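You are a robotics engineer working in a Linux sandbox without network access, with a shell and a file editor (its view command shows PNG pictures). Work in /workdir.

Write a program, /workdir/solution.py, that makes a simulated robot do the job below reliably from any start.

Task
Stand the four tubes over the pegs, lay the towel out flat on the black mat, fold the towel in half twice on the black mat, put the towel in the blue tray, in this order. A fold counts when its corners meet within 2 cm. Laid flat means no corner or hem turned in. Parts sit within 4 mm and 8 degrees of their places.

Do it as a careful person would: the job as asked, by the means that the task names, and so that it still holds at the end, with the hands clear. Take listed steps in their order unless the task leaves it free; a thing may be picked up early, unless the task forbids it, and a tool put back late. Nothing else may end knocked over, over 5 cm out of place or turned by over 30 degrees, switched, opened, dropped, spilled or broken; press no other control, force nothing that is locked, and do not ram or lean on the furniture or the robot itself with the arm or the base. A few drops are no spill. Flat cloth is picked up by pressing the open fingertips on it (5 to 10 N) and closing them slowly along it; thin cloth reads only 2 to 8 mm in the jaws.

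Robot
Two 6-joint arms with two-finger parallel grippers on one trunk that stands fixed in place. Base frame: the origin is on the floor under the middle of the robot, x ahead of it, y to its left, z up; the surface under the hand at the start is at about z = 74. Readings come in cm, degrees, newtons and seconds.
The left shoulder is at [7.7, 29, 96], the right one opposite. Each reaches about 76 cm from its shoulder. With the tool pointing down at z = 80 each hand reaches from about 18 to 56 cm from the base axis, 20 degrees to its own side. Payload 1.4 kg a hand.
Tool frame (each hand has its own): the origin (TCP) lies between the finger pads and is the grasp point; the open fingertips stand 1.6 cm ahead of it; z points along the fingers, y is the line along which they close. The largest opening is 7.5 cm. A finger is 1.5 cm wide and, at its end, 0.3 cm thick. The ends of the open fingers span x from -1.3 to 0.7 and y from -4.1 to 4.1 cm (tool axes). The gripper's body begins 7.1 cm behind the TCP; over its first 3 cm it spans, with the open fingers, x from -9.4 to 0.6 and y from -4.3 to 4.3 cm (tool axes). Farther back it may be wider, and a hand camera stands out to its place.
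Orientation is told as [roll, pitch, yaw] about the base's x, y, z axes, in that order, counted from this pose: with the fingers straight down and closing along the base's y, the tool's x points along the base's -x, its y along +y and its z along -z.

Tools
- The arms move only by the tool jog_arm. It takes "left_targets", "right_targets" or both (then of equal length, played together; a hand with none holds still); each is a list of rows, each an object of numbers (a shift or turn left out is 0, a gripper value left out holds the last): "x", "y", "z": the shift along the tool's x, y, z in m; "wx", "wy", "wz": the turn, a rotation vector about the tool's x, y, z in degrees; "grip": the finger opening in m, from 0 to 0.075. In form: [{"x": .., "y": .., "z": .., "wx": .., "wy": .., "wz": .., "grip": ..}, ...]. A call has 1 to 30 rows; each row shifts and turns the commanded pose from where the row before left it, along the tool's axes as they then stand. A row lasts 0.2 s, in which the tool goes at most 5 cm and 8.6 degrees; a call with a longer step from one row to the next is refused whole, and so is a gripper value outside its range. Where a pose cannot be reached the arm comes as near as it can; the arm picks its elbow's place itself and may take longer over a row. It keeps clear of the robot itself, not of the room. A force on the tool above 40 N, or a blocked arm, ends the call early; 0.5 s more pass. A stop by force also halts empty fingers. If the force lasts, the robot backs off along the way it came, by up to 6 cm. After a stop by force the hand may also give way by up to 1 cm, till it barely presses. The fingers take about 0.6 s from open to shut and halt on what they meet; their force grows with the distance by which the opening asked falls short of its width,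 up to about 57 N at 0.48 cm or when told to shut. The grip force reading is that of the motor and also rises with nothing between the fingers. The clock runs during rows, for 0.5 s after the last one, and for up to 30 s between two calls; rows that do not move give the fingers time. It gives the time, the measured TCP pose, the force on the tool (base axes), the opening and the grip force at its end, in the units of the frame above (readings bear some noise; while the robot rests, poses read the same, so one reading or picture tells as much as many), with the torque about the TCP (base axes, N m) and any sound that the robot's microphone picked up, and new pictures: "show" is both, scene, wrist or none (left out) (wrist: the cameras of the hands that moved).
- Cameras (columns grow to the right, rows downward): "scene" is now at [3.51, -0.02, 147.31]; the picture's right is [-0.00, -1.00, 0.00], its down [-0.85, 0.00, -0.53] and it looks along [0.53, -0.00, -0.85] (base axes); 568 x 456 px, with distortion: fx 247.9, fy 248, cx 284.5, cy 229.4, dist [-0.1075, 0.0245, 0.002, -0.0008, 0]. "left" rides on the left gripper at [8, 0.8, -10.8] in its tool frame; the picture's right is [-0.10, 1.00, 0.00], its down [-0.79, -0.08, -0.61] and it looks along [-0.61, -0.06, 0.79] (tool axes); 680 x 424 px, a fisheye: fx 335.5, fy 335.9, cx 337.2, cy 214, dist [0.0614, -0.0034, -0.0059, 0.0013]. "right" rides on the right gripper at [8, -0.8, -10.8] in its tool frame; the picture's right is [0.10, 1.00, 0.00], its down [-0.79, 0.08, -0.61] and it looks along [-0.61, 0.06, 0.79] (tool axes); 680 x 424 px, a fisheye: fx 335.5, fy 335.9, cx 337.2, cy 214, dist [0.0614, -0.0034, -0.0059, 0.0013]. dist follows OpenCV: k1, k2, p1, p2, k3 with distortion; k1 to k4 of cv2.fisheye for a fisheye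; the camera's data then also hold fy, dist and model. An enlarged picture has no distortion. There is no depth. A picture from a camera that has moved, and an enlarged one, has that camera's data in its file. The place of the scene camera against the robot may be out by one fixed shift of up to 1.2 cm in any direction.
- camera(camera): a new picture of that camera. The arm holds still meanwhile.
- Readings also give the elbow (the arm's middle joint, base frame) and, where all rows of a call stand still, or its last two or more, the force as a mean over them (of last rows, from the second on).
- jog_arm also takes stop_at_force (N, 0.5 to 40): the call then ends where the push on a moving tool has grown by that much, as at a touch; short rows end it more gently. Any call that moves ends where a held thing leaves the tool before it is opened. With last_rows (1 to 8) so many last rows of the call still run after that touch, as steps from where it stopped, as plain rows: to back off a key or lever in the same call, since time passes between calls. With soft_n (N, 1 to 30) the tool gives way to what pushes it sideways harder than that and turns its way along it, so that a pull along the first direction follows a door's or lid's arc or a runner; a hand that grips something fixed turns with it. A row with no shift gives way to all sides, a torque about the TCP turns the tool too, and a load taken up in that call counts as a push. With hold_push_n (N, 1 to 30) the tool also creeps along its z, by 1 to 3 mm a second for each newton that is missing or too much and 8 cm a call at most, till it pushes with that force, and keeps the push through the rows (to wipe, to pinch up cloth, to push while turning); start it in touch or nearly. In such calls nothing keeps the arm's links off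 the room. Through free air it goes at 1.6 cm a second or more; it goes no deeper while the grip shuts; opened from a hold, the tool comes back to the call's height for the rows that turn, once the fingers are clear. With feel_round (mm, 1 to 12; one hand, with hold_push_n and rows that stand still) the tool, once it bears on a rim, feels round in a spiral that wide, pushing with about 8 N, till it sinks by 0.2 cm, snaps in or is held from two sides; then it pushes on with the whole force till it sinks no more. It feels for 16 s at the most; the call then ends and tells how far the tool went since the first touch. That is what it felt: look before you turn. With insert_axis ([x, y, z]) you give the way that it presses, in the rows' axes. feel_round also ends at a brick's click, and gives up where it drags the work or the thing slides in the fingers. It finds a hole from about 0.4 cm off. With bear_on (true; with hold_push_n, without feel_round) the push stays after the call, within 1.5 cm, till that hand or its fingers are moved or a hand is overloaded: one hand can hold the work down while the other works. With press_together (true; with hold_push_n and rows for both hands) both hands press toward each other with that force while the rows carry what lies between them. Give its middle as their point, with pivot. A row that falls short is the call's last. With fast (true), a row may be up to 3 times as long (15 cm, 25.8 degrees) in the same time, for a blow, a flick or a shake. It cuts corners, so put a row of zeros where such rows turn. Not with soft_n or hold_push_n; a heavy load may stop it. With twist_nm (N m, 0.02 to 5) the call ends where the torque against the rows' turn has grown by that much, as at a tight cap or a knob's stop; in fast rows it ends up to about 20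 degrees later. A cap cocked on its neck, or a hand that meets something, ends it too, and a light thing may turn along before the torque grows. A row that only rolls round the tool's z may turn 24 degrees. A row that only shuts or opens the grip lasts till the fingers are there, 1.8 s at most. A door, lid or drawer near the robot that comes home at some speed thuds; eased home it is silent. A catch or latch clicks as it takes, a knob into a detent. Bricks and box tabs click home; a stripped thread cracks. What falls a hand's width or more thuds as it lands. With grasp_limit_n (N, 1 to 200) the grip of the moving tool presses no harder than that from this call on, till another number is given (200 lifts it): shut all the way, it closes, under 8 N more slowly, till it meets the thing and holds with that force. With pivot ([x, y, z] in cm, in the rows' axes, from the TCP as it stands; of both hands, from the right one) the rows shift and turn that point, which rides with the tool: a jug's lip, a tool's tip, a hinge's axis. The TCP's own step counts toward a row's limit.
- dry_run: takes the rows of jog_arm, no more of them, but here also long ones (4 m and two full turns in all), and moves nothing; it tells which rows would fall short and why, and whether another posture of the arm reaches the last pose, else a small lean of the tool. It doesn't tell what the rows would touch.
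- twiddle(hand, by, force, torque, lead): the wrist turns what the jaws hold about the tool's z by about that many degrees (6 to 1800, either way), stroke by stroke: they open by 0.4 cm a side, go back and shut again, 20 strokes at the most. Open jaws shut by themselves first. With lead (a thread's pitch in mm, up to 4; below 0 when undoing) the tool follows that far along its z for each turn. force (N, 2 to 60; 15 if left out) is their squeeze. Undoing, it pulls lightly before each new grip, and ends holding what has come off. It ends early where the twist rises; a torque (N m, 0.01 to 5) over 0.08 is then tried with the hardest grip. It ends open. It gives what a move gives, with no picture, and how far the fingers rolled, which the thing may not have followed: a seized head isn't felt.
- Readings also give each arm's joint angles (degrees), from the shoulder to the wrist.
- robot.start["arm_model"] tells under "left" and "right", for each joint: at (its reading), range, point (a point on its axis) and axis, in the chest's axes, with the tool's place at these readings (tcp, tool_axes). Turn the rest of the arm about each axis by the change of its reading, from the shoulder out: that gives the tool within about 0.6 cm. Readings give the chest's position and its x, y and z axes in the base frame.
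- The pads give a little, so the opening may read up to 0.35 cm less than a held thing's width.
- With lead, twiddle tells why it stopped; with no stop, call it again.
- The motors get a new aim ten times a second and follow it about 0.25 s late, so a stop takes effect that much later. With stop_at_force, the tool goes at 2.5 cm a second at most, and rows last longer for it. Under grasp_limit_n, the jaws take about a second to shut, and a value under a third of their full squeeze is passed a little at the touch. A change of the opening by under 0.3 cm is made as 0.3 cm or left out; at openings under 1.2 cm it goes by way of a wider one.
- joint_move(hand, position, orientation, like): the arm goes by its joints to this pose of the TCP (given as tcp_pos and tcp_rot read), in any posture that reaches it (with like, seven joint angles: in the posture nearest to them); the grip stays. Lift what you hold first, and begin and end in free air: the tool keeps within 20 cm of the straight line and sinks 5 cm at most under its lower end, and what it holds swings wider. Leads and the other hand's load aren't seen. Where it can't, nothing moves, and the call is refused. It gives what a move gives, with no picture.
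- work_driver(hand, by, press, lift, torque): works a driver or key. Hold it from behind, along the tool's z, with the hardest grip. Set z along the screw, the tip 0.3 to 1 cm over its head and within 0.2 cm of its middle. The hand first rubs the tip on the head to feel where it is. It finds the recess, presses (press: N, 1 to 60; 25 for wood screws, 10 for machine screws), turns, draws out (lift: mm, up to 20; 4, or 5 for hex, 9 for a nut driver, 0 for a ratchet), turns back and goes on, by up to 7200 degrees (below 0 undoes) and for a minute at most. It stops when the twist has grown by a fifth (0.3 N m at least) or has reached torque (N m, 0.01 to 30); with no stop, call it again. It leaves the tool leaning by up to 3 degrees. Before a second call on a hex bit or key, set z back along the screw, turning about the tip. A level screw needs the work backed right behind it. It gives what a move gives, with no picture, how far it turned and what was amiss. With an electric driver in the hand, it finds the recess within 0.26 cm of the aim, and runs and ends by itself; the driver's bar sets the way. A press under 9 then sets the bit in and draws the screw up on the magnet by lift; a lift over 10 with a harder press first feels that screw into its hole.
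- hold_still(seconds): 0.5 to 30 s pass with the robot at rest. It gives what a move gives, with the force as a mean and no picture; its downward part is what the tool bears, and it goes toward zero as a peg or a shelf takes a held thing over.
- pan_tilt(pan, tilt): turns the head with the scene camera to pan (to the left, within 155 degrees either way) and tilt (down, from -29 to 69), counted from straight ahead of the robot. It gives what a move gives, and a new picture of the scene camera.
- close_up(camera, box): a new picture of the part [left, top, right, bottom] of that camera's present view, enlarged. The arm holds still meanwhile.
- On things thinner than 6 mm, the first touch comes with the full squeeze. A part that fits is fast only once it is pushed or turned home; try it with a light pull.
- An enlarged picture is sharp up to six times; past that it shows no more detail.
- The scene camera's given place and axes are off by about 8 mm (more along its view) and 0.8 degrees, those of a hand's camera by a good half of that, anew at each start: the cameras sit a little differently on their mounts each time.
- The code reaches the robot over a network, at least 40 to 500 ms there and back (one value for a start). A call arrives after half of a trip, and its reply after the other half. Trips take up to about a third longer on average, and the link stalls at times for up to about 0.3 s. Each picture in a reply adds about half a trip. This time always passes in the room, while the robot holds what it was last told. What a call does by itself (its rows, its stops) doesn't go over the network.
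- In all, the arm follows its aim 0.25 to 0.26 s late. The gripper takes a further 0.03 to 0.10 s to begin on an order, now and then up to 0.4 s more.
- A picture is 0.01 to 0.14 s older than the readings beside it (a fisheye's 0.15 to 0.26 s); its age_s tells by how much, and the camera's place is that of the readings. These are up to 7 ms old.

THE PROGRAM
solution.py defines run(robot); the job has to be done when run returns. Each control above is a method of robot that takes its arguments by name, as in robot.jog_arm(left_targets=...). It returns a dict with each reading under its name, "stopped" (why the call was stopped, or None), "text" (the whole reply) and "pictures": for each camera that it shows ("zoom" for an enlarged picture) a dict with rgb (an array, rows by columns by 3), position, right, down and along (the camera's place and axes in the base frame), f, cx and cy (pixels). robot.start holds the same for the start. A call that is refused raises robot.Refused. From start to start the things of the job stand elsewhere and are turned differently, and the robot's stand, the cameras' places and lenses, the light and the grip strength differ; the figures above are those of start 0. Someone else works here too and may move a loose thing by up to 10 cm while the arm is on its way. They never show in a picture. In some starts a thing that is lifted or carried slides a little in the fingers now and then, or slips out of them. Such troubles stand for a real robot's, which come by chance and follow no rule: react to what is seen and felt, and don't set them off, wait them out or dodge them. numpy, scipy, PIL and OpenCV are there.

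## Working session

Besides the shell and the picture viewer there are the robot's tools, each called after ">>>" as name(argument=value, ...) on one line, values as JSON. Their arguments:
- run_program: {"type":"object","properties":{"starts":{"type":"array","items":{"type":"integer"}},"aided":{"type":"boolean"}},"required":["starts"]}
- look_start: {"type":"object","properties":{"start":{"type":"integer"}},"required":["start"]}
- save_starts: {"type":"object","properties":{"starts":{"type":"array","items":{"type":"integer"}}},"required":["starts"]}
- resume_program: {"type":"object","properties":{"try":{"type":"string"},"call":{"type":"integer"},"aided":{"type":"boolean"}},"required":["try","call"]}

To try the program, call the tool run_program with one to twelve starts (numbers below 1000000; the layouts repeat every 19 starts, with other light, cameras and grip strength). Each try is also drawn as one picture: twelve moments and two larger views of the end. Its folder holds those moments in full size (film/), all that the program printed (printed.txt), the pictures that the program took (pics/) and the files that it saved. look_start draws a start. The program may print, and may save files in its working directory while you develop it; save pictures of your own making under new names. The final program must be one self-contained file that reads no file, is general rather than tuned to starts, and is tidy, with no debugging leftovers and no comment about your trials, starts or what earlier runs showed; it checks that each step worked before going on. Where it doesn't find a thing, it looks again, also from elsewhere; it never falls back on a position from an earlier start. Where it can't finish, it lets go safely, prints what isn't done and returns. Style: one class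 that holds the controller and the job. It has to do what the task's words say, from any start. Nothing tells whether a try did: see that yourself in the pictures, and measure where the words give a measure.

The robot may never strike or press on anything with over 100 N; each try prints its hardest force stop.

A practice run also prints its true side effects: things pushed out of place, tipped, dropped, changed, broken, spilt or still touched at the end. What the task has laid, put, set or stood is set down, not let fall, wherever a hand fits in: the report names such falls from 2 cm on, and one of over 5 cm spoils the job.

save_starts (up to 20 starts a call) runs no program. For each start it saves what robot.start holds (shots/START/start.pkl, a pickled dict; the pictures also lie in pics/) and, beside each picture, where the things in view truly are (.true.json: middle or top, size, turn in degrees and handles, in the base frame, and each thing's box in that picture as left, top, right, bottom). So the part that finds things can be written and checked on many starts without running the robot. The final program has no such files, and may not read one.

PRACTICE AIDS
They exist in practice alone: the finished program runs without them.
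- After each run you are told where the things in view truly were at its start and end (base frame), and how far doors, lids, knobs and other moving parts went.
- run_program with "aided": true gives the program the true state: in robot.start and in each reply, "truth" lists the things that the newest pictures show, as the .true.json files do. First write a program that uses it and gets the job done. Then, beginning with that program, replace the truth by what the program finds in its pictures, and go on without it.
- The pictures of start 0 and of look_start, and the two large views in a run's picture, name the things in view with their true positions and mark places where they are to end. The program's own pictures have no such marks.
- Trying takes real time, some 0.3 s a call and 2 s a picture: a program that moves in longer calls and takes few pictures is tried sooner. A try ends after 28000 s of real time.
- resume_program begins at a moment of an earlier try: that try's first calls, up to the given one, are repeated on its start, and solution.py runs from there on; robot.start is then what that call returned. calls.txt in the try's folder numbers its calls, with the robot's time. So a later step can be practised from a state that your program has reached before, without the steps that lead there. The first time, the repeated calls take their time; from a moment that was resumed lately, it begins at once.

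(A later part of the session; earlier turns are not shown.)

```bash
cd /workdir; cat src/f_tubes.py dev/mixin.py dev/build.sh dev/off.py dev/t63.py dev/recs.py dev/r3.py
```

```text
    # ---------------------------------------------------------- handling the tubes

    def tube_grip(self, hand, tube, peg):
        """How to hold a tube so that there is room both where it stands and at its peg.

        Gives a cost, how high the tube is gripped, and the tool's axes at both places.
        """
        height, lean, heading = np.meshgrid((3.8, 4.5, 5.2), range(-30, 61, 5), range(-120, 121, 10), indexing="ij")
        frames, costs = self.axes(heading, lean), []
        for foot in (tube, peg):
            bearing, low = self.bearing(hand, foot), foot + height[..., None] * UP
            room = np.minimum(self.room(hand, (low, frames)), self.room(hand, (low + 6 * UP + 0.5 * self.level(bearing), frames)))
            costs.append(0.1 * np.abs(heading - bearing) + 0.15 * np.abs(lean - 25) + 3 * height + 20 * np.maximum(ROOM - room, 0))
        total = costs[0].min(-1) + costs[1].min(-1)
        best = np.unravel_index(total.argmin(), total.shape)
        return total[best], height[best][0], *(frames[best][cost[best].argmin()] for cost in costs)

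    def wrist_look(self, hand, foot, height):
        """An enlarged picture, from the hand, of what stands that high on a point."""
        return self.close_look(self.look(hand), foot + np.stack(self.every((-2.5, 2.5), (-2.5, 2.5), (-0.5, height)), -1))

    def holds_tube(self, hand):
        return abs(self.now[hand + "_width"] - 2 * TUBE[0, 1]) < 0.5

    def held_tube(self, hand):
        """Foot and axis of the tube in the hand."""
        p, frame = self.pose(hand)
        return p + frame @ self.tube[0], frame @ self.tube[1]

    def note_tube(self, hand, foot, axis):
        p, frame = self.pose(hand)
        self.tube = (foot - p) @ frame, axis @ frame

    def review_tube(self, hand, view):
        """See how the tube sits in the fingers now: it may have slid or swung."""
        (p, frame), (foot, axis), fits = self.pose(hand), self.tube, []
        for slid, swung in ((0, 0), (1.2, 0), (2.4, 0), (-1.2, 0), (0, 13), (0, 26), (0, -13), (0, -26)):
            axes = frame @ self.about(1, swung)
            fit = self.fit_tube(view, p + axes @ (foot - slid * axis), axes @ axis, (0.3, 0.3, 1, 2, 2))
            if fit is not None:
                fits.append((fit[2] - 0.04 * bool(slid) - 0.08 * bool(swung), *fit[:2]))
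        if fits:
            self.note_tube(hand, *max(fits, key=lambda fit: fit[0])[1:])

    def upright(self, foot, frame):
        """The pose, near the given axes, that stands the held tube on a point."""
        frame = Rotation.align_vectors([UP], [frame @ self.tube[1]])[0].as_matrix() @ frame
        return foot - frame @ self.tube[0], frame

    def take_tube(self, hand, foot, height, frame):
        """Look at a tube from the hand and grip it; True if it is then held."""
        self.sweep({hand: (foot + 15 * UP, frame)}, grip=5)
        self.move(hand, (foot + 11 * UP, frame))
        fit = self.fit_tube(self.wrist_look(hand, foot, 7), foot, doubt=(0.5, 0.5, 0.5, 0.01, 0.01))
        if fit is None or fit[2] < 0.2:
            return False
        for above, step in ((9, 2), (height, 1.2)):
            self.move(hand, (fit[0] + above * UP, frame), step=step)
            self.settle(hand)
        self.grip({hand: 0})
        self.note_tube(hand, fit[0], UP)
        self.tube[0][1] = 0
        return self.holds_tube(hand)

    def carry_tube(self, hand, foot, frame):
        """Lift the held tube over all that stands on the table and bring it above a point."""
        top = max(obstacle[3] for obstacle in self.obstacles) + 3.5
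        self.move(hand, self.upright(np.r_[self.held_tube(hand)[0][:2], top], self.aim(hand)[1]), step=2)
        self.sweep({hand: self.upright(np.r_[foot[:2], top], frame)})
        self.call("hold_still", seconds=0.5)
        if not self.holds_tube(hand):
            raise Blocked("the tube slipped out of the fingers")
        self.review_tube(hand, self.wrist_look(hand, self.held_tube(hand)[0] - 2 * UP, 9))

    def seat_tube(self, hand, peg, frame):
        """Line the held tube up with a peg and lower it; True if the peg is then well inside it."""
        lean = np.degrees(np.arcsin(-frame[2, 0]))
        in_sight = np.interp(lean, (40, 58), (6, 4.8)) * UP + np.interp(lean, (-25, 20), (4, 0)) * np.cross(frame[:, 1], UP)
        circling = 0.4 * self.level(np.arange(16) * 45) + np.linspace(2.8, 1.3, 16)[:, None] * UP
        for _ in range(3):
            self.move(hand, self.upright(peg + in_sight, frame), step=1.2)
            self.settle(hand, within=0.3)
            view = self.wrist_look(hand, peg, 14)
            peg = self.fit_peg(view, peg, (1, 1, 0.4, 0.01, 0.01), 2)
            if peg is None:
                return False
            self.review_tube(hand, view)
            aim = peg - PEG_BIAS * self.unit(peg - view["place"][0])
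            self.move(hand, self.upright(aim + 4.5 * UP, frame), step=0.6)
            self.settle(hand, within=0.15)
            self.move(hand, *(self.upright(aim + shift, frame) for shift in (2.8 * UP, *circling, UP, -0.5 * UP)), step=0.6)
            self.review_tube(hand, self.wrist_look(hand, peg, 9))
            off = self.held_tube(hand)[0] - peg
            if off[2] < 2.2 and self.length(off[:2]) < 1.2:
                return True
            self.move(hand, self.upright(peg + 5 * UP, frame), step=1.2)
        return False

    def leave_tube(self, hand):
        """Open the fingers and take them up off the tube."""
        p, frame = self.aim(hand)
        self.grip({hand: 4.2})
        self.move(hand, (p + 7 * UP, frame), step=1.5)
        self.tube = None

    def move_tube(self, hand, tube, peg, height, taking, setting):
        """Stand a tube over a peg, or, failing that, back where it was."""
        try:
            if self.take_tube(hand, tube, height, taking):
                self.carry_tube(hand, peg, setting)
                if self.seat_tube(hand, peg, setting):
                    self.leave_tube(hand)
        except Blocked as trouble:
            print("with a tube:", trouble)
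        for _ in range(3):
            with contextlib.suppress(Blocked):
                if self.holds_tube(hand):
                    self.carry_tube(hand, tube, taking)
                    self.move(hand, self.upright(tube + 2 * UP, taking), step=2)
                    self.move(hand, self.upright(tube - 0.5 * UP, taking), step=0.7)
                if self.tube is not None:
                    self.leave_tube(hand)
                return

    def draw_drainer(self, hand, peg, tubes):
        """Draw the drainer a little toward the arm by its nearest peg, but not into a tube."""
        _, height, frame, _ = self.tube_grip(hand, peg - 2 * UP, peg - 2 * UP)
        p = peg + (height - 2) * UP
        way = np.clip(self.length(peg - tubes).min() - 6.5, 0, 3.5) * self.level(self.bearing(hand, peg))
        self.sweep({hand: (p + 9 * UP, frame)}, grip=4.2)
        self.move(hand, (p + 4 * UP, frame), (p, frame), step=1.2)
        self.grip({hand: 0})
        self.move(hand, (p - way, frame), step=0.5)
        self.leave_tube(hand)

    def stand_tubes(self, hand="right"):
        """Put tubes on the pegs, the farthest peg first, till all four are seen to be covered."""
        self.squeeze([hand], 40)
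        drawn = False
        for _ in range(12):
            self.park(hand)
            bench = self.see_tubes()
            if bench["covered"] < 4 and not (bench["pegs"] and bench["tubes"]):
                p, frame = self.parked(hand)
                self.sweep({hand: (p - 12 * LEFT, frame)})
                self.call("hold_still", seconds=0.5)
                bench = self.see_tubes()
            if bench["covered"] == 4:
                self.squeeze([hand], 200)
                return
            if not (bench["pegs"] and bench["tubes"]):
                continue
            pegs = sorted(bench["pegs"], key=lambda peg: self.length(peg - ARM_BASE[hand]))
            elbow = self.joints_for(hand, (pegs[-1] + 9 * UP, self.axes(self.bearing(hand, pegs[-1]), 55)))[2]
            if elbow < JOINT_LOW[2] + 6 and not drawn:
                self.draw_drainer(hand, pegs[0], bench["tubes"])
                drawn = True
                continue
            grips = [(*self.tube_grip(hand, tube, pegs[-1]), tube) for tube in bench["tubes"]]
            _, *grip, tube = min(grips, key=lambda grip: grip[0] - 0.05 * grip[-1][0])
            self.move_tube(hand, tube, pegs[-1], *grip)
        raise Unfinished("not all of the tubes stand over pegs")


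import pickle, time, sys, os
np.set_printoptions(precision=2, suppress=True, linewidth=200)
class Dev(Job):
    def __init__(self, robot):
        super().__init__(robot); self.calls = 0; self.t0 = time.time(); self.logf = open('log.txt', 'w'); self.tag = ''
        os.makedirs('v', exist_ok=True)
    def log(self, *a):
        print(f"[{self.calls} t={self.now.get('t')} rt={time.time()-self.t0:.0f}]", *a, file=self.logf, flush=True)
    def call(self, tool, **kw):
        r = super().call(tool, **kw); self.calls += 1
        known = ('left_', 'right_', 'chest', 'head pan', 'left joints', 'right joints')
        odd = {k: v for k, v in r.items() if not k.startswith(known) and k not in ('t', 'text', 'pictures', 'truth', 'taken', 'stops so far') and v}
        if odd: self.log('ODD', tool, odd)
        return r
    def look(self, camera, box=None):
        v = super().look(camera, box)
        d = {k: x for k, x in v.items() if k != 'rgb'}; d['truth'] = self.now.get('truth'); d['mat'] = self.mat; d['gain'] = self.gains[camera]
        d['hands'] = {h: self.pose(h) for h in HANDS}; d['widths'] = {h: self.now.get(h + '_width') for h in HANDS}
        name = f'v/{self.calls:04d}_{camera}' + ('' if box is None else '_z')
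        pickle.dump(d, open(name + '.pkl', 'wb')); cv2.imwrite(name + '.png', np.round(v['rgb'] / d['gain'])[:, :, ::-1].astype(np.uint8)); self.last = v['name'] = name
        return v
    def say(self, h, tag=''):
        p, R = self.pose(h); g, G = self.aim(h)
        self.log(tag, h, 'tip', self.tip(h), 'err', p - g, 'z', R[:, 2], 'x', R[:, 0], 'F', np.array(self.now[h + '_contact_force']), 'w', self.now[h + '_width'], 'g', self.now[h + '_gripper_force'])
    def save(self, name):
        d = {k: v for k, v in self.__dict__.items() if k not in ('robot', 'logf', 't0', 'nudges')}
        pickle.dump(d, open(f'state_{name}.pkl', 'wb')); self.log('SAVED', name)
    def restore(self, run, name):
        self.__dict__.update(pickle.load(open(f'/workdir/runs/{run}/state_{name}.pkl', 'rb')))
        self.now.update(self.robot.start)
        if isinstance(self.obstacles, dict): self.obstacles = list(self.obstacles.values())
    def truth(self, name):
        return [t for t in (self.now.get('truth') or []) if t['name'] == name]
    def cal(self, p):
        T = np.array(self.mat_true)
        return (np.asarray(p, float) - T) @ self.turn([0, 0, self.mat[2]]).T + [self.mat[0], self.mat[1], MAT_Z]
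    def corners_true(self):
        t = self.truth('towel')
        if self.truth('black mat'): self.mat_true = self.truth('black mat')[0]['top']
        return (self.cal(t[0]['own_corners']), t[0]['lies_open']) if t else (None, None)
    def note(self, tag):
        c, o = self.corners_true()
        self.log('shot', self.last, tag, '[[]]' if c is None else c.round(1).tolist(), o or 0, None if c is None else np.linalg.norm(c - np.roll(c, -1, 0), axis=1))
    def shot(self, pts, tag):
        v = self.close_look(self.overview, pts); self.note(tag); return v
    def hang(self):
        w = super().hang(); self.log('MARK hung', w); return w
    def trail(self, hand):
        self.log('TRAIL', hand, self.now[hand + '_width']); super().trail(hand)
    def put_down(self):
        self.log('BLOCKED', sys.exc_info()[1]); super().put_down()
    def see_towel(self, z=MAT_Z + 0.3, tag=None):
        plan = super().see_towel(z); self.note(tag or self.tag or 'see')
        self.log('corners', round(plan['area']), [(c['tip'][:2].round(1).tolist(), round(c['doubt'], 1), round(c['missing'], 1)) for c in plan['corners']])
        return plan
    def lift(self, holds, *a):
        ok = super().lift(holds, *a)
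        for h in holds: self.say(h, f'PINCH {ok} room {holds[h]["room"]:.1f} at {holds[h]["tip"]}')
        return ok
    @property
    def no(self): return int(os.getcwd().split('start')[-1])
    @property
    def run_no(self): return int(os.getcwd().split('/')[-1][:3])
    def true_scene(self):
        self.look('scene'); self.corners_true(); self.see_tubes()
    def see_tubes(self):
        b = super().see_tubes(); self.log('BENCH', b['covered'], len(b['pegs']), [t[:2].round(1).tolist() for t in b['tubes']]); return b
    def move_tube(self, hand, tube, peg, height, A, B):
        self.log('PLAN', tube, peg, height, 'lean', round(np.degrees(np.arcsin(-A[2, 0]))), 'heads', [round(float(self.heading(F[:, 1]) - 90)) for F in (A, B)], 'rooms', self.room(hand, (tube + height * UP, A)).round(1), self.room(hand, (peg + height * UP, B)).round(1))
        super().move_tube(hand, tube, peg, height, A, B)
    def review_tube(self, hand, view):
        a = self.tube; super().review_tube(hand, view); self.log('REVIEW', a[0], self.tube[0] - a[0], self.tube[1] - a[1], 'foot', self.held_tube(hand)[0], 'err', self.pose(hand)[0] - self.aim(hand)[0])
    def fit_peg(self, view, foot, *a):
        g = super().fit_peg(view, foot, *a)
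        if a: self.log('PEG', g if g is None else g - foot)
        return g
    def fit_tube(self, view, foot, axis=UP, doubt=(1, 1, .01, .01, .01)):
        g = super().fit_tube(view, foot, axis, doubt)
        if doubt[2] == 0.5: self.log('TUBE', g and (g[0] - foot, g[2]))
        return g
def run(robot):
    j = Dev(robot)
    try: main(j)
    except Exception as e:
        import traceback; j.log('CRASH', traceback.format_exc()); print('CRASH', repr(e)[:80])
#!/bin/bash
# usage: build.sh experiment.py ...
cd /workdir; cat src/*.py dev/mixin.py "$@" > solution.py; python3 -m py_compile solution.py; rm -rf __pycache__; python3 -m pyflakes solution.py 2>/dev/null | grep -i undefined
import sys,glob,json,os,pickle; sys.path.insert(0,'/workdir/dev'); os.chdir('/workdir')
from mont import mont
exec(''.join(open(f).read() for f in sorted(glob.glob('src/*.py'))))
np.set_printoptions(precision=2, suppress=True, linewidth=200)
class R_: start={}
def job(run=None,name='cal'):
    j=Job(R_())
    if run: j.__dict__.update(pickle.load(open(f'runs/{run}/state_{name}.pkl','rb')))
    return j
def view(f):
    f=f[:-4] if f.endswith(('.png','.pkl')) else f
    v=pickle.load(open(f+'.pkl','rb')); v['rgb']=cv2.imread(f+'.png')[:,:,::-1].copy(); v['name']=f
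    if 'gain' not in v:
        o=sorted(glob.glob(os.path.dirname(f)+'/*_'+v['camera']+'.png'))
        if o:
            w=pickle.load(open(o[0][:-4]+'.pkl','rb')); w['rgb']=cv2.imread(o[0])[:,:,::-1]; v['gain']=GREY/job().own_grey(w)
        else: v['gain']=GREY/np.median(v['rgb'][v['rgb'].max(-1)<110],0)
    v['rgb']=(v['rgb']*v['gain']).astype(np.float32); return v
def truth(i):
    d={}
    for c in ['scene','left','right']:
        for o in json.load(open(f'/workdir/shots/{i%19}/pics/000_{c}.true.json'))['things']:
            o=dict(o);o.pop('box',None); d[json.dumps(o)]=o
    T={}
    for o in d.values(): T.setdefault(o['name'],[]).append(o)
    return T
def bgr(v): return np.clip(v['rgb'][:,:,::-1],0,255).astype(np.uint8).copy()
def draw_plan(plan,corners=(),true=None,text=''):
    im=bgr(plan)[::-1,::-1].copy(); H,W=im.shape[:2]; P=lambda p: ip((W-1-(p[1]-plan['grid'][0,0,1])/CELL,H-1-(p[0]-plan['grid'][0,0,0])/CELL))
    cv2.drawContours(im,cv2.findContours(plan['cloth'][::-1,::-1].astype(np.uint8),cv2.RETR_LIST,cv2.CHAIN_APPROX_NONE)[0],-1,(0,160,0),1)
    for p in ([] if true is None else true): cv2.circle(im,P(p),4,(255,0,0),1)
    for c in corners:
        cv2.line(im,P(c['tip']),P(c['tip']+5*c['edges'][0]),(0,255,255),2); cv2.line(im,P(c['tip']),P(c['tip']+2.5*c['edges'][1]),(255,255,0),2)
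        cv2.putText(im,f"{c['doubt']:.1f}/{c['missing']:.1f}",tuple(np.add(P(c['tip']),(-30,-6)).tolist()),0,0.5,(255,0,255),1)
    cv2.putText(im,text,(3,14),0,0.5,(0,255,255),1); return im
def ip(p): return tuple(int(round(float(x))) for x in p)
exec(open('/workdir/dev/off.py').read())
from recs import *
pat,tags=sys.argv[1],sys.argv[2].split(','); sel=sys.argv[3].split(',') if len(sys.argv)>3 and sys.argv[3] else None; ims=[]
for n,d in recs(pat):
    if 'fold2' not in d or (sel and n not in sel): continue
    for t in tags:
        if t not in d: ims.append(np.zeros((400,400,3),np.uint8)); continue
        b=d[t]; v=view(b['run']+'/'+b['pic']); j=job(); CELL=0.04
        L=b['L'] if b['L'] is not None else d['tray']['L']; mid=L[0][:2]+[5.5,6]
        rgb,grid=j.plan_view(v,mid,(9,10),MAT_Z+0.7); im=np.clip(rgb[::-1,::-1,::-1]*(215/np.percentile(rgb,97)),0,255).astype(np.uint8).copy(); H,W=im.shape[:2]
        P=lambda p: ip((W-1-(p[1]-grid[0,0,1])/CELL,H-1-(p[0]-grid[0,0,0])/CELL))
        for k,p in enumerate(L):
            q=j.at_height(v,j.project(v,p),MAT_Z+0.7); cv2.circle(im,P(q),4,[(255,0,0),(0,255,0),(0,255,255),(255,0,255)][k],-1)
        cv2.putText(im,f'{n} {t}',(5,22),0,0.7,(0,255,255),2); ims.append(im)
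mont('pics/m.png',int(sys.argv[4]) if len(sys.argv)>4 else 4,500,ims)
import sys,glob,json,re,numpy as np
def recs(pat):
    out=[]
    for r in sorted(glob.glob('/workdir/runs/'+pat)):
        d={}
        for l in open(r+'/log.txt'):
            if ' REC ' in l:
                x=json.loads(l.split(' REC ')[1]); x={k:(np.array(v,float) if isinstance(v,list) else v) for k,v in x.items()}; x['run']=r; x['call']=int(l[1:].split()[0]); d.setdefault(x['round'],{})[x['tag']]=x
        out+=[(r.split('start')[1]+'.'+str(k),v) for k,v in d.items()]
    return out
f=lambda v:'('+','.join(f'{x:4.1f}' for x in v)+')' if v is not None else 'None'
def pair(L): return np.linalg.norm(L[:,None]-L,axis=2).max()
if __name__=='__main__':
  RS=recs(sys.argv[1]); what=sys.argv[2] if len(sys.argv)>2 else '12t'
  if '1' in what:
    print('fold1: short | base moved L,R | true err L, R | measured L,R (vs base est)')
    for n,d in RS:
        if 'fold1' not in d: continue
        a,b=d['flat'],d['fold1']; L=b['L']; F=a['F']
        print(f"{n:5}",b['P']['short'],'near',f(F[0][:2]),'mv',f((L[3]-a['L'][3])),f((L[0]-a['L'][0])),'| err',f(L[2]-L[3]),f(L[1]-L[0]),'| meas',*[f((b[k]-F[i])[:2]) if b[k] is not None else None for i,k in enumerate(('TL','TR'))],round(b['area']))
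  if '2' in what:
    print('fold2: extra | L1 moved | L2-L1, L3-L1, L4-L1 | pair | meas')
    for n,d in RS:
        if 'fold2' not in d: continue
        a,b=d['fold1'],d['fold2']; L=b['L']
        print(f"{n:5}",b['P']['extra'],'mv',f((L[0]-a['L'][0])[:2]),'|',*[f(L[i]-L[0]) for i in (1,2,3)],f'| {pair(L):.1f} | meas',f((b['T']-d['flat']['F'][1])[:2]) if b['T'] is not None else None,round(b['area']))
  if 't' in what:
    print('tray: deep | change of L2-L1, L3-L1, L4-L1 | pair | L1 in tray | fit err')
    for n,d in RS:
        if 'tray' not in d or d['tray']['L'] is None: continue
        a,b=d['fold2'],d['tray']; L=b['L']; A=a['L']; t=b['true']
        print(f"{n:5}",b['P']['deep'],'|',*[f(L[i]-L[0]-A[i]+A[0]) for i in (1,2,3)],f'| {pair(A):.1f}->{pair(L):.1f} |',*([f((L[0]-t[:3])),f((b['p']-t[:3])[:2]),round(b['yaw']-t[3])] if t is not None else []),round(b['area']))
import sys; sys.path.insert(0,'/workdir/dev')
from recs import *
RS=recs(sys.argv[1])
def pxy(L): return np.linalg.norm(L[:,None,:2]-L[:,:2],axis=2).max()
for n,d in RS:
    if 'flat' not in d: continue
    a=d['flat']; F=a['F']; P=a['P']
    print(f"== {n}",*[P.get(k) for k in ('extra','strokes','dip','across')],'near',f(F[0][:2]),f(F[1][:2]),'far',f(F[2][:2]),f(F[3][:2]),'miss',a['missing'])
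    for t in ('fold1','fold11','fold12'):
        if t in d:
            b=d[t]; L=b['L']
            print(f"  {t:7}",'mv',f((L[3]-a['L'][3])[:2]),f((L[0]-a['L'][0])[:2]),'| err',f(L[2]-L[3]),f(L[1]-L[0]),'| off',f(b['off'][0][:2]),f(b['off'][1][:2]),round(b['area']))
    for t in ('release','mid','fold2','fold21','fold22','fold23','pat','missed','tray','tray2'):
        if t in d and d[t]['L'] is not None:
            b=d[t]; L=b['L']
            print(f"  {t:7}",*[f(L[i]-L[0]) for i in (1,2,3)],f'| {pxy(L):.1f} {pair(L):.1f} |',*(['L1-est',f((L[0]-F[1])[:2]),'off',f(b['off'][:2]),b['seen']] if 'off' in b else []),round(b['area']) if 'area' in b else '')
```

```bash
cd /workdir; python3 dev/r3.py '147*' | head -120; python3 dev/t63.py '147*' fold2,tray '' 6
```

```text
== 156.0 3.5 1 19 7.2 near (31.2,16.1) (31.3,-17.0) far (56.6,15.5) (57.1,-17.8) miss [0.32 0.88 0.51 0.19]
  fold1   mv (-0.5, 0.0) ( 0.1, 0.1) | err (-0.4,-1.0, 0.6) (-0.5,-1.8, 0.8) | off (-0.2,-0.7) (-0.2,-0.5) 440
  fold2   (-0.6,-1.9, 0.7) (-0.9,-0.2, 0.8) (-4.1, 4.9,-0.3) | 7.7 7.7 | L1-est ( 0.8, 1.2) off (-0.6,-0.0) 1.55 251
  fold21  (-0.4,-1.9, 0.7) (-0.7,-0.2, 0.8) (-4.2, 4.9,-0.3) | 7.8 7.9 | L1-est ( 0.8, 1.2) off (-0.4, 0.0) 1.55 251
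  pat     (-0.4,-1.9, 0.7) (-0.8,-0.2, 0.8) (-4.2, 4.9,-0.3) | 7.8 7.9 | L1-est ( 0.8, 1.2) off (-0.4, 0.0) 1.55 251
  missed  (-0.4,-1.9, 0.7) (-0.8,-0.2, 0.8) (-4.5, 4.7,-0.3) | 7.8 7.8 | 
== 157.0 4.0 1 25 7.2 near (28.2,16.7) (27.6,-16.9) far (54.0,15.3) (53.0,-18.1) miss [ 0.99  0.35  0.3  -0.27]
  fold1   mv (-0.1, 0.7) (-0.1, 0.1) | err (-1.1,-1.2, 0.0) ( 0.0,-1.0, 0.3) | off (-0.2,-0.7) (-0.2,-0.3) 453
  fold2   (-0.1,-0.9, 0.3) (-0.5, 0.3, 0.2) (-0.1, 0.3, 0.4) | 1.3 1.3 | L1-est (-0.1, 0.5) off (-0.2, 0.9) 1.0 219
  fold21  ( 0.1,-1.3, 0.1) (-0.3,-0.2, 0.2) ( 0.4,-0.5, 0.4) | 1.3 1.3 | L1-est (-0.1, 0.6) off ( 0.3, 0.3) 1.0 217
  pat     ( 0.1,-1.2, 0.2) (-0.3,-0.1, 0.2) ( 0.3,-0.4, 0.4) | 1.2 1.2 | L1-est (-0.1, 0.5) off ( 0.3, 0.2) 1.0 218
  tray    ( 0.0,-1.2, 0.2) (-0.4,-0.2, 0.3) ( 0.1,-0.5, 0.4) | 1.2 1.2 | 219
== 158.0 3.5 2 25 7.2 near (31.6,16.6) (31.5,-16.4) far (57.4,15.3) (56.4,-17.8) miss [ 0.24  0.35  0.61 -0.43]
  fold1   mv ( 0.2, 0.1) (-0.3, 0.0) | err ( 0.2,-1.4, 0.7) ( 1.4,-1.1,-0.6) | off ( 0.5,-1.1) ( 1.1,-0.3) 448
  fold11  mv ( 0.2, 0.1) (-0.5,-0.1) | err ( 0.0,-1.5, 1.0) ( 0.0,-0.9, 0.2) | off ( 0.2,-1.1) (-0.3,-0.3) 443
  fold2   ( 0.2,-1.0, 0.2) ( 0.4,-0.7, 0.3) ( 0.1, 0.1, 0.6) | 1.1 1.2 | L1-est (-0.3,-0.1) off (-0.1, 0.3) 1.0 218
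  pat     ( 0.2,-1.0, 0.2) ( 0.4,-0.6, 0.4) (-0.3, 0.9, 0.3) | 2.0 2.0 | L1-est (-0.3,-0.1) off (-0.3, 0.6) 1.0 219
  tray    ( 0.1,-0.8, 0.2) ( 0.2,-0.4, 0.4) (-0.3, 0.1, 0.5) | 1.0 1.0 | 229
== 159.0 4.0 2 19 7.2 near (29.4,19.3) (29.2,-13.9) far (54.7,18.5) (54.7,-14.5) miss [ 0.33  0.46 -0.15 -0.18]
  fold1   mv (-0.2, 0.2) (-0.2,-0.1) | err (-0.8,-0.9, 0.3) ( 0.4,-0.7, 0.8) | off (-0.1,-0.6) (-0.1,-0.3) 440
  fold2   (-0.1,-1.0, 0.3) (-0.4,-0.5, 1.0) ( 1.2, 0.8, 0.8) | 2.2 2.3 | L1-est ( 0.0,-0.1) off (-0.8, 1.1) 1.0 219
  fold21  ( 0.0,-1.1, 0.3) ( 0.0,-1.0, 0.9) ( 2.3,-0.4, 0.6) | 2.4 2.4 | L1-est ( 0.0,-0.1) off ( 0.3,-0.5) 1.0 218
  pat     ( 0.0,-1.1, 0.3) ( 0.0,-0.9, 0.9) ( 2.3,-0.3, 0.6) | 2.4 2.5 | L1-est ( 0.0,-0.1) off ( 0.2,-0.3) 1.0 218
  tray    (-0.2,-1.3, 0.3) (-0.3,-0.8, 1.0) ( 1.5, 0.0, 0.7) | 2.1 2.2 | 223
  tray2   (-0.2,-1.3, 0.3) (-0.3,-0.8, 0.8) ( 0.8,-0.3, 0.7) | 1.4 1.5 | 216
== 159.1 3.5 1 19 7.2 near (29.4,19.5) (31.3,-13.6) far (55.0,19.8) (57.0,-13.1) miss [ 0.31  0.48 -0.32 -0.14]
== 160.0 3.5 1 19 6.4 near (28.5,16.9) (29.5,-16.3) far (54.3,17.0) (55.3,-16.4) miss [ 0.22  0.55  0.63 -0.38]
  fold1   mv ( 0.2, 0.2) ( 0.3,-0.5) | err ( 0.1,-0.7, 1.0) (-0.9, 0.2,-0.2) | off ( 0.5,-0.5) (-0.7, 0.0) 447
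  fold11  mv ( 0.2, 0.3) ( 0.3,-0.5) | err ( 0.0,-0.9, 1.1) (-0.5, 0.1, 0.0) | off ( 0.3,-0.6) (-0.4, 0.1) 448
  fold2   (-0.7,-0.1, 0.1) ( 0.5,-1.4, 0.4) (-0.1, 0.3, 1.2) | 1.8 2.0 | L1-est ( 0.7,-0.2) off ( 0.2,-0.0) 1.0 228
  pat     (-0.6,-0.1, 0.0) ( 0.6,-1.4, 0.2) ( 0.0, 0.1, 1.0) | 1.8 1.8 | L1-est ( 0.6,-0.2) off ( 0.2,-0.1) 1.0 227
  tray    (-0.6,-0.5, 0.3) ( 0.7,-0.6, 0.4) (-2.9, 3.0,-0.2) | 5.1 5.1 | 233
== 160.1 4.0 1 25 7.2 near (29.0,16.2) (28.0,-16.9) far (54.6,15.0) (53.5,-18.3) miss [-0.2   0.24  0.18 -0.19]
  fold1   mv ( 1.0, 0.7) (-0.1, 0.0) | err (-0.1,-0.8, 1.4) (-0.3,-0.6, 0.2) | off (-0.0,-0.3) (-0.7,-0.0) 431
  fold11  mv ( 1.0, 0.7) ( 0.0, 0.1) | err (-0.1,-0.8, 1.4) (-0.1,-0.8, 0.1) | off (-0.0,-0.3) (-0.6,-0.0) 431
  fold12  mv ( 1.0, 0.6) ( 0.0, 0.1) | err (-0.1,-0.8, 1.4) ( 0.0,-0.8, 0.0) | off (-0.0,-0.3) (-0.5,-0.0) 432
  fold2   (-0.2,-0.6, 0.1) ( 0.5,-1.1,-0.1) ( 0.0, 0.9, 1.2) | 2.1 2.4 | L1-est (-0.3, 0.5) off ( 0.4, 0.3) 1.73 214
  fold21  (-0.2,-0.6, 0.1) ( 0.5,-1.1,-0.1) (-0.4, 1.2, 1.2) | 2.5 2.8 | L1-est (-0.3, 0.5) off ( 0.8,-0.3) 0.82 215
  fold22  (-0.3,-0.6, 0.2) ( 0.0,-0.8, 0.2) (-1.6, 2.2, 1.1) | 3.4 3.5 | L1-est (-0.3, 0.5) off (-1.3, 1.9) 1.0 218
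  fold23  (-0.1,-0.9, 0.0) ( 0.5,-1.4,-0.2) (-0.2, 0.1, 1.1) | 1.7 2.1 | L1-est (-0.3, 0.5) off (-0.2, 0.3) 1.0 220
  pat     (-0.1,-0.9, 0.0) ( 0.4,-1.3,-0.1) (-0.6, 0.7, 1.1) | 2.2 2.5 | L1-est (-0.3, 0.5) off ( 0.0, 0.1) 1.55 221
  tray    (-0.2,-0.6, 0.3) ( 0.4,-0.4, 0.3) (-0.8, 0.8, 1.2) | 1.7 1.9 | 213
  tray2   (-0.2,-0.7, 0.2) ( 0.5,-0.4, 0.3) (-0.6, 0.7, 1.3) | 1.6 1.8 | 213
== 161.0 4.0 1 25 6.4 near (29.0,20.0) (29.5,-13.2) far (54.6,19.5) (55.2,-13.4) miss [ 0.4   0.55 -0.2  -0.12]
  fold1   mv (-0.7, 0.0) (-0.2, 0.0) | err ( 0.5,-0.4, 0.1) ( 0.1,-0.7, 0.4) | off ( 0.8,-0.2) (-0.3,-0.3) 428
  fold11  mv (-0.7, 0.0) (-0.2, 0.0) | err (-0.3,-0.7, 0.0) ( 0.2,-0.7, 0.4) | off ( 0.1,-0.4) (-0.2,-0.4) 432
  fold2   ( 0.5,-1.3, 0.0) (-1.3,-0.3, 0.0) (-1.1, 0.5, 0.1) | 2.4 2.4 | L1-est (-0.1, 0.2) off (-1.0, 1.2) 1.0 240
  fold21  ( 1.2,-2.1,-0.3) (-0.3,-1.4, 0.2) ( 0.4,-1.4, 0.4) | 2.4 2.4 | L1-est (-0.1, 0.2) off ( 0.5,-0.5) 1.0 235
  fold22  ( 1.2,-2.1,-0.2) (-0.5,-1.1, 0.4) (-0.2,-0.6, 0.5) | 2.4 2.4 | L1-est (-0.1, 0.2) off ( 0.0, 0.1) 1.0 237
  pat     ( 1.2,-2.1,-0.2) (-0.5,-1.1, 0.3) (-0.2,-0.7, 0.4) | 2.4 2.4 | L1-est (-0.1, 0.2) off (-0.0, 0.1) 1.0 237
  tray    ( 1.0,-2.1,-0.1) (-0.7,-0.9, 0.3) (-0.4,-0.7, 0.5) | 2.3 2.3 | 246
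== 162.0 3.5 2 25 6.4 near (29.7,19.4) (27.6,-13.4) far (55.3,17.4) (53.0,-15.8) miss [ 0.24  0.46  0.05 -0.18]
  fold1   mv ( 0.1, 0.0) ( 0.0,-0.1) | err (-0.5,-1.1, 0.2) ( 1.2,-1.1, 0.6) | off ( 0.1,-0.7) ( 1.1,-0.8) 438
  fold11  mv ( 0.1, 0.0) ( 0.0,-0.1) | err (-0.5,-1.1, 0.1) ( 0.4,-1.0, 0.8) | off ( 0.1,-0.7) ( 0.3,-0.8) 436
  fold2   ( 0.7,-1.4, 0.7) (-0.6,-1.2, 0.6) (-0.5,-0.5, 0.6) | 1.6 1.7 | L1-est (-0.1, 0.4) off (-0.3, 0.3) 1.0 230
  pat     ( 0.7,-1.4, 0.6) (-0.6,-1.2, 0.5) (-0.6,-0.4, 0.4) | 1.6 1.7 | L1-est (-0.1, 0.4) off (-0.5, 0.3) 1.0 230
  tray    ( 0.6,-1.6, 0.6) (-0.7,-1.6, 0.5) (-1.0,-1.5, 0.4) | 1.8 1.8 | 235
  tray2   ( 0.7,-1.5, 0.5) (-0.6,-1.7, 0.4) (-0.9,-1.6, 0.3) | 1.8 1.9 | 236
== 162.1 4.0 2 19 7.2 near (29.9,20.1) (28.9,-13.1) far (55.6,18.7) (54.4,-14.5) miss [ 0.36  0.38  0.67 -0.16]
  fold1   mv ( 1.0, 0.6) (-0.1, 0.1) | err (-0.7,-1.1, 0.8) ( 0.1,-0.7, 0.0) | off (-0.5,-0.9) (-0.1,-0.2) 449
  fold11  mv ( 0.9, 0.6) (-0.1, 0.1) | err (-0.1,-1.0, 0.9) ( 0.1,-0.7, 0.0) | off (-0.2,-0.9) (-0.1,-0.2) 447
  fold2   ( 0.2,-1.0,-0.1) (-0.4,-0.3,-0.1) (-0.8, 0.0, 0.4) | 1.4 1.5 | L1-est (-0.2, 0.4) off (-0.5, 0.3) 1.0 220
  fold21  ( 0.3,-1.0,-0.2) (-0.2,-0.6, 0.0) (-0.4,-0.3, 0.5) | 1.0 1.2 | L1-est (-0.2, 0.4) off (-0.2, 0.0) 1.0 217
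  pat     ( 0.3,-1.0,-0.1) (-0.2,-0.5, 0.0) (-0.7, 0.1, 0.7) | 1.5 1.7 | L1-est (-0.2, 0.4) off (-0.4, 0.4) 1.0 219
  tray    ( 0.3,-1.2,-0.1) (-0.1,-0.6, 0.1) (-0.9, 0.3, 0.6) | 1.9 2.0 | 225
  tray2   ( 0.2,-0.6,-0.5) ( 0.1,-0.6, 0.1) (-0.5, 0.0, 0.9) | 0.9 1.7 | 216
== 163.0 4.0 2 19 6.4 near (30.3,17.6) (27.9,-16.1) far (55.8,14.8) (53.4,-18.6) miss [ 0.49  0.94  0.44 -0.37]
== 163.1 3.5 1 19 6.4 near (29.0,17.2) (28.6,-16.2) far (55.0,16.0) (53.6,-17.8) miss [-0.29  0.43  0.82 -0.04]
  fold1   mv ( 0.1, 0.1) (-0.2, 0.1) | err (-0.3,-2.5,-0.6) ( 2.2,-0.7,-0.6) | off (-0.9,-0.6) ( 1.7, 0.0) 432
  fold11  mv ( 0.1, 0.1) (-0.4, 0.1) | err ( 0.6,-2.8,-0.3) ( 0.2,-0.6,-0.1) | off ( 0.2,-0.6) (-0.5,-0.1) 442
  fold12  mv ( 0.1, 0.1) (-0.4, 0.1) | err ( 0.6,-2.8,-0.3) ( 0.5,-0.8,-0.1) | off ( 0.1,-0.6) (-0.1,-0.2) 443
  fold2   ( 0.5,-0.9,-0.2) ( 1.7,-1.3, 0.8) (-0.6, 1.0, 0.1) | 3.2 3.3 | L1-est (-0.4, 0.5) off (-0.7,-2.7) 0.82 224
  fold21  ( 0.1, 0.4, 0.0) ( 1.4,-0.1, 0.7) (-0.8, 1.5, 1.5) | 2.7 2.8 | L1-est (-0.2, 0.6) off (-0.8,-0.5) 0.64 217
  fold22  ( 0.1,-0.1, 0.1) ( 2.3, 0.6, 0.8) (-0.5, 1.8, 0.8) | 3.1 3.1 | L1-est (-0.2, 0.6) off (-0.3, 1.8) 0.82 213
  fold23  ( 0.6,-1.6,-0.1) ( 3.1,-2.1, 0.7) ( 0.0,-0.8,-0.1) | 3.7 3.8 | L1-est (-0.3, 0.6) off ( 0.5,-0.5) 1.0 234
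  pat     ( 0.6,-1.6, 0.0) ( 3.1,-2.1, 0.7) (-0.2,-0.5,-0.1) | 3.7 3.8 | L1-est (-0.3, 0.6) off ( 0.3,-0.1) 1.0 234
  tray    ( 0.4,-1.4, 0.1) ( 2.7,-1.3, 0.9) (-0.6,-0.0,-0.1) | 3.5 3.7 | 239
  tray2   ( 0.6,-1.4, 0.1) ( 2.9,-0.7, 0.9) (-0.7,-0.1,-0.1) | 3.7 3.8 | 237
== 164.0 3.5 1 19 7.2 near (29.0,12.0) (28.9,-21.3) far (54.8,11.3) (54.3,-22.0) miss [ 0.88  0.46  0.3  -0.17]
  fold1   mv (-0.6, 0.1) (-0.3,-0.2) | err (-0.4,-0.3, 1.1) (-0.5,-0.7, 0.9) | off (-0.4,-0.3) (-1.0,-0.2) 426
  fold11  mv (-0.6, 0.1) ( 0.0, 0.0) | err (-0.5,-0.6, 1.1) ( 0.1,-1.1,-0.1) | off (-0.3,-0.6) (-0.1,-0.4) 430
  fold2   (-0.0,-1.2, 0.1) (-0.5, 2.1, 1.8) ( 1.6, 7.2, 1.5) | 8.6 8.7 | L1-est (-0.0, 0.2) off ( 0.5,-0.7) 0.27 197
  pat     (-0.1,-1.2, 0.1) (-0.5, 2.8, 1.5) ( 1.6, 7.2, 1.6) | 8.6 8.7 | L1-est (-0.0, 0.2) off ( 0.7, 0.1) 1.0 197
  tray    (-0.4,-0.9, 0.5) (-0.8, 4.1, 1.4) ( 0.7, 8.0, 1.6) | 9.0 9.0 | 213
== 165.0 4.0 1 25 7.2 near (30.3,19.1) (28.5,-13.9) far (56.0,17.6) (54.2,-15.7) miss [0.11 0.44 0.6  0.04]
  fold1   mv ( 0.0, 0.1) ( 0.2,-0.3) | err (-1.0,-1.7, 0.3) ( 0.7,-0.7, 0.6) | off (-0.3,-0.7) ( 0.4,-0.2) 443
  fold2   ( 0.5,-1.0, 0.6) (-1.0, 0.3, 0.0) (-0.9,-0.3, 1.3) | 2.0 2.1 | L1-est ( 0.3, 0.1) off (-1.0, 0.7) 1.0 238
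  fold21  ( 0.7,-1.2, 0.5) (-1.0, 0.2, 0.0) (-0.3,-0.7, 1.4) | 2.2 2.3 | L1-est ( 0.3, 0.1) off (-0.3, 0.1) 1.0 236
  pat     ( 0.7,-1.2, 0.5) (-1.0, 0.2, 0.0) (-0.7,-0.5, 1.1) | 2.2 2.3 | L1-est ( 0.3, 0.1) off (-0.4, 0.3) 1.0 237
  tray    ( 0.6,-1.2, 0.6) (-1.1,-0.8, 0.8) (-0.8,-1.1, 1.0) | 1.7 1.8 | 239
== 167.0 4.0 2 19 7.2 near (30.6,17.9) (32.3,-15.2) far (55.8,19.3) (57.6,-13.6) miss [-0.11  0.37 -0.26 -0.03]
  fold1   mv (-0.1, 0.1) (-0.1,-0.1) | err (-1.6, 0.0, 0.7) ( 0.2, 0.4, 0.2) | off (-0.6, 0.1) (-0.5, 0.4) 424
  fold11  mv (-0.1, 0.1) (-0.1,-0.1) | err (-1.1, 0.1, 0.9) ( 0.5, 0.5, 0.3) | off (-0.2, 0.2) (-0.2, 0.4) 425
  fold2   ( 0.4, 0.3, 0.2) ( 0.7,-2.6, 0.0) ( 0.4, 1.1, 1.2) | 3.7 3.9 | L1-est (-0.2,-0.0) off ( 1.0,-2.0) 1.0 229
  fold21  (-0.4, 1.4, 0.2) (-0.8,-1.0, 0.1) (-0.7, 2.5, 1.6) | 3.5 3.8 | L1-est (-0.2,-0.0) off (-0.2,-0.7) 1.0 227
  fold22  (-0.4, 1.5, 0.2) (-0.9,-0.2, 0.2) (-0.4, 2.7, 1.7) | 2.9 3.3 | L1-est (-0.2,-0.1) off (-0.3,-1.7) 0.27 224
  pat     (-0.4, 1.5, 0.2) (-1.2,-0.3, 0.2) (-0.5, 2.6, 1.6) | 3.0 3.3 | L1-est (-0.2,-0.1) off (-0.2, 0.1) 0.82 226
  tray    (-0.5, 1.4, 0.1) (-0.2,-1.0, 0.2) (-1.0, 2.2, 1.4) | 3.3 3.5 | 239
  tray2   (-0.3, 1.0, 0.1) (-0.2,-0.5, 0.0) (-1.0, 1.7, 1.6) | 2.3 2.8 | 235
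```

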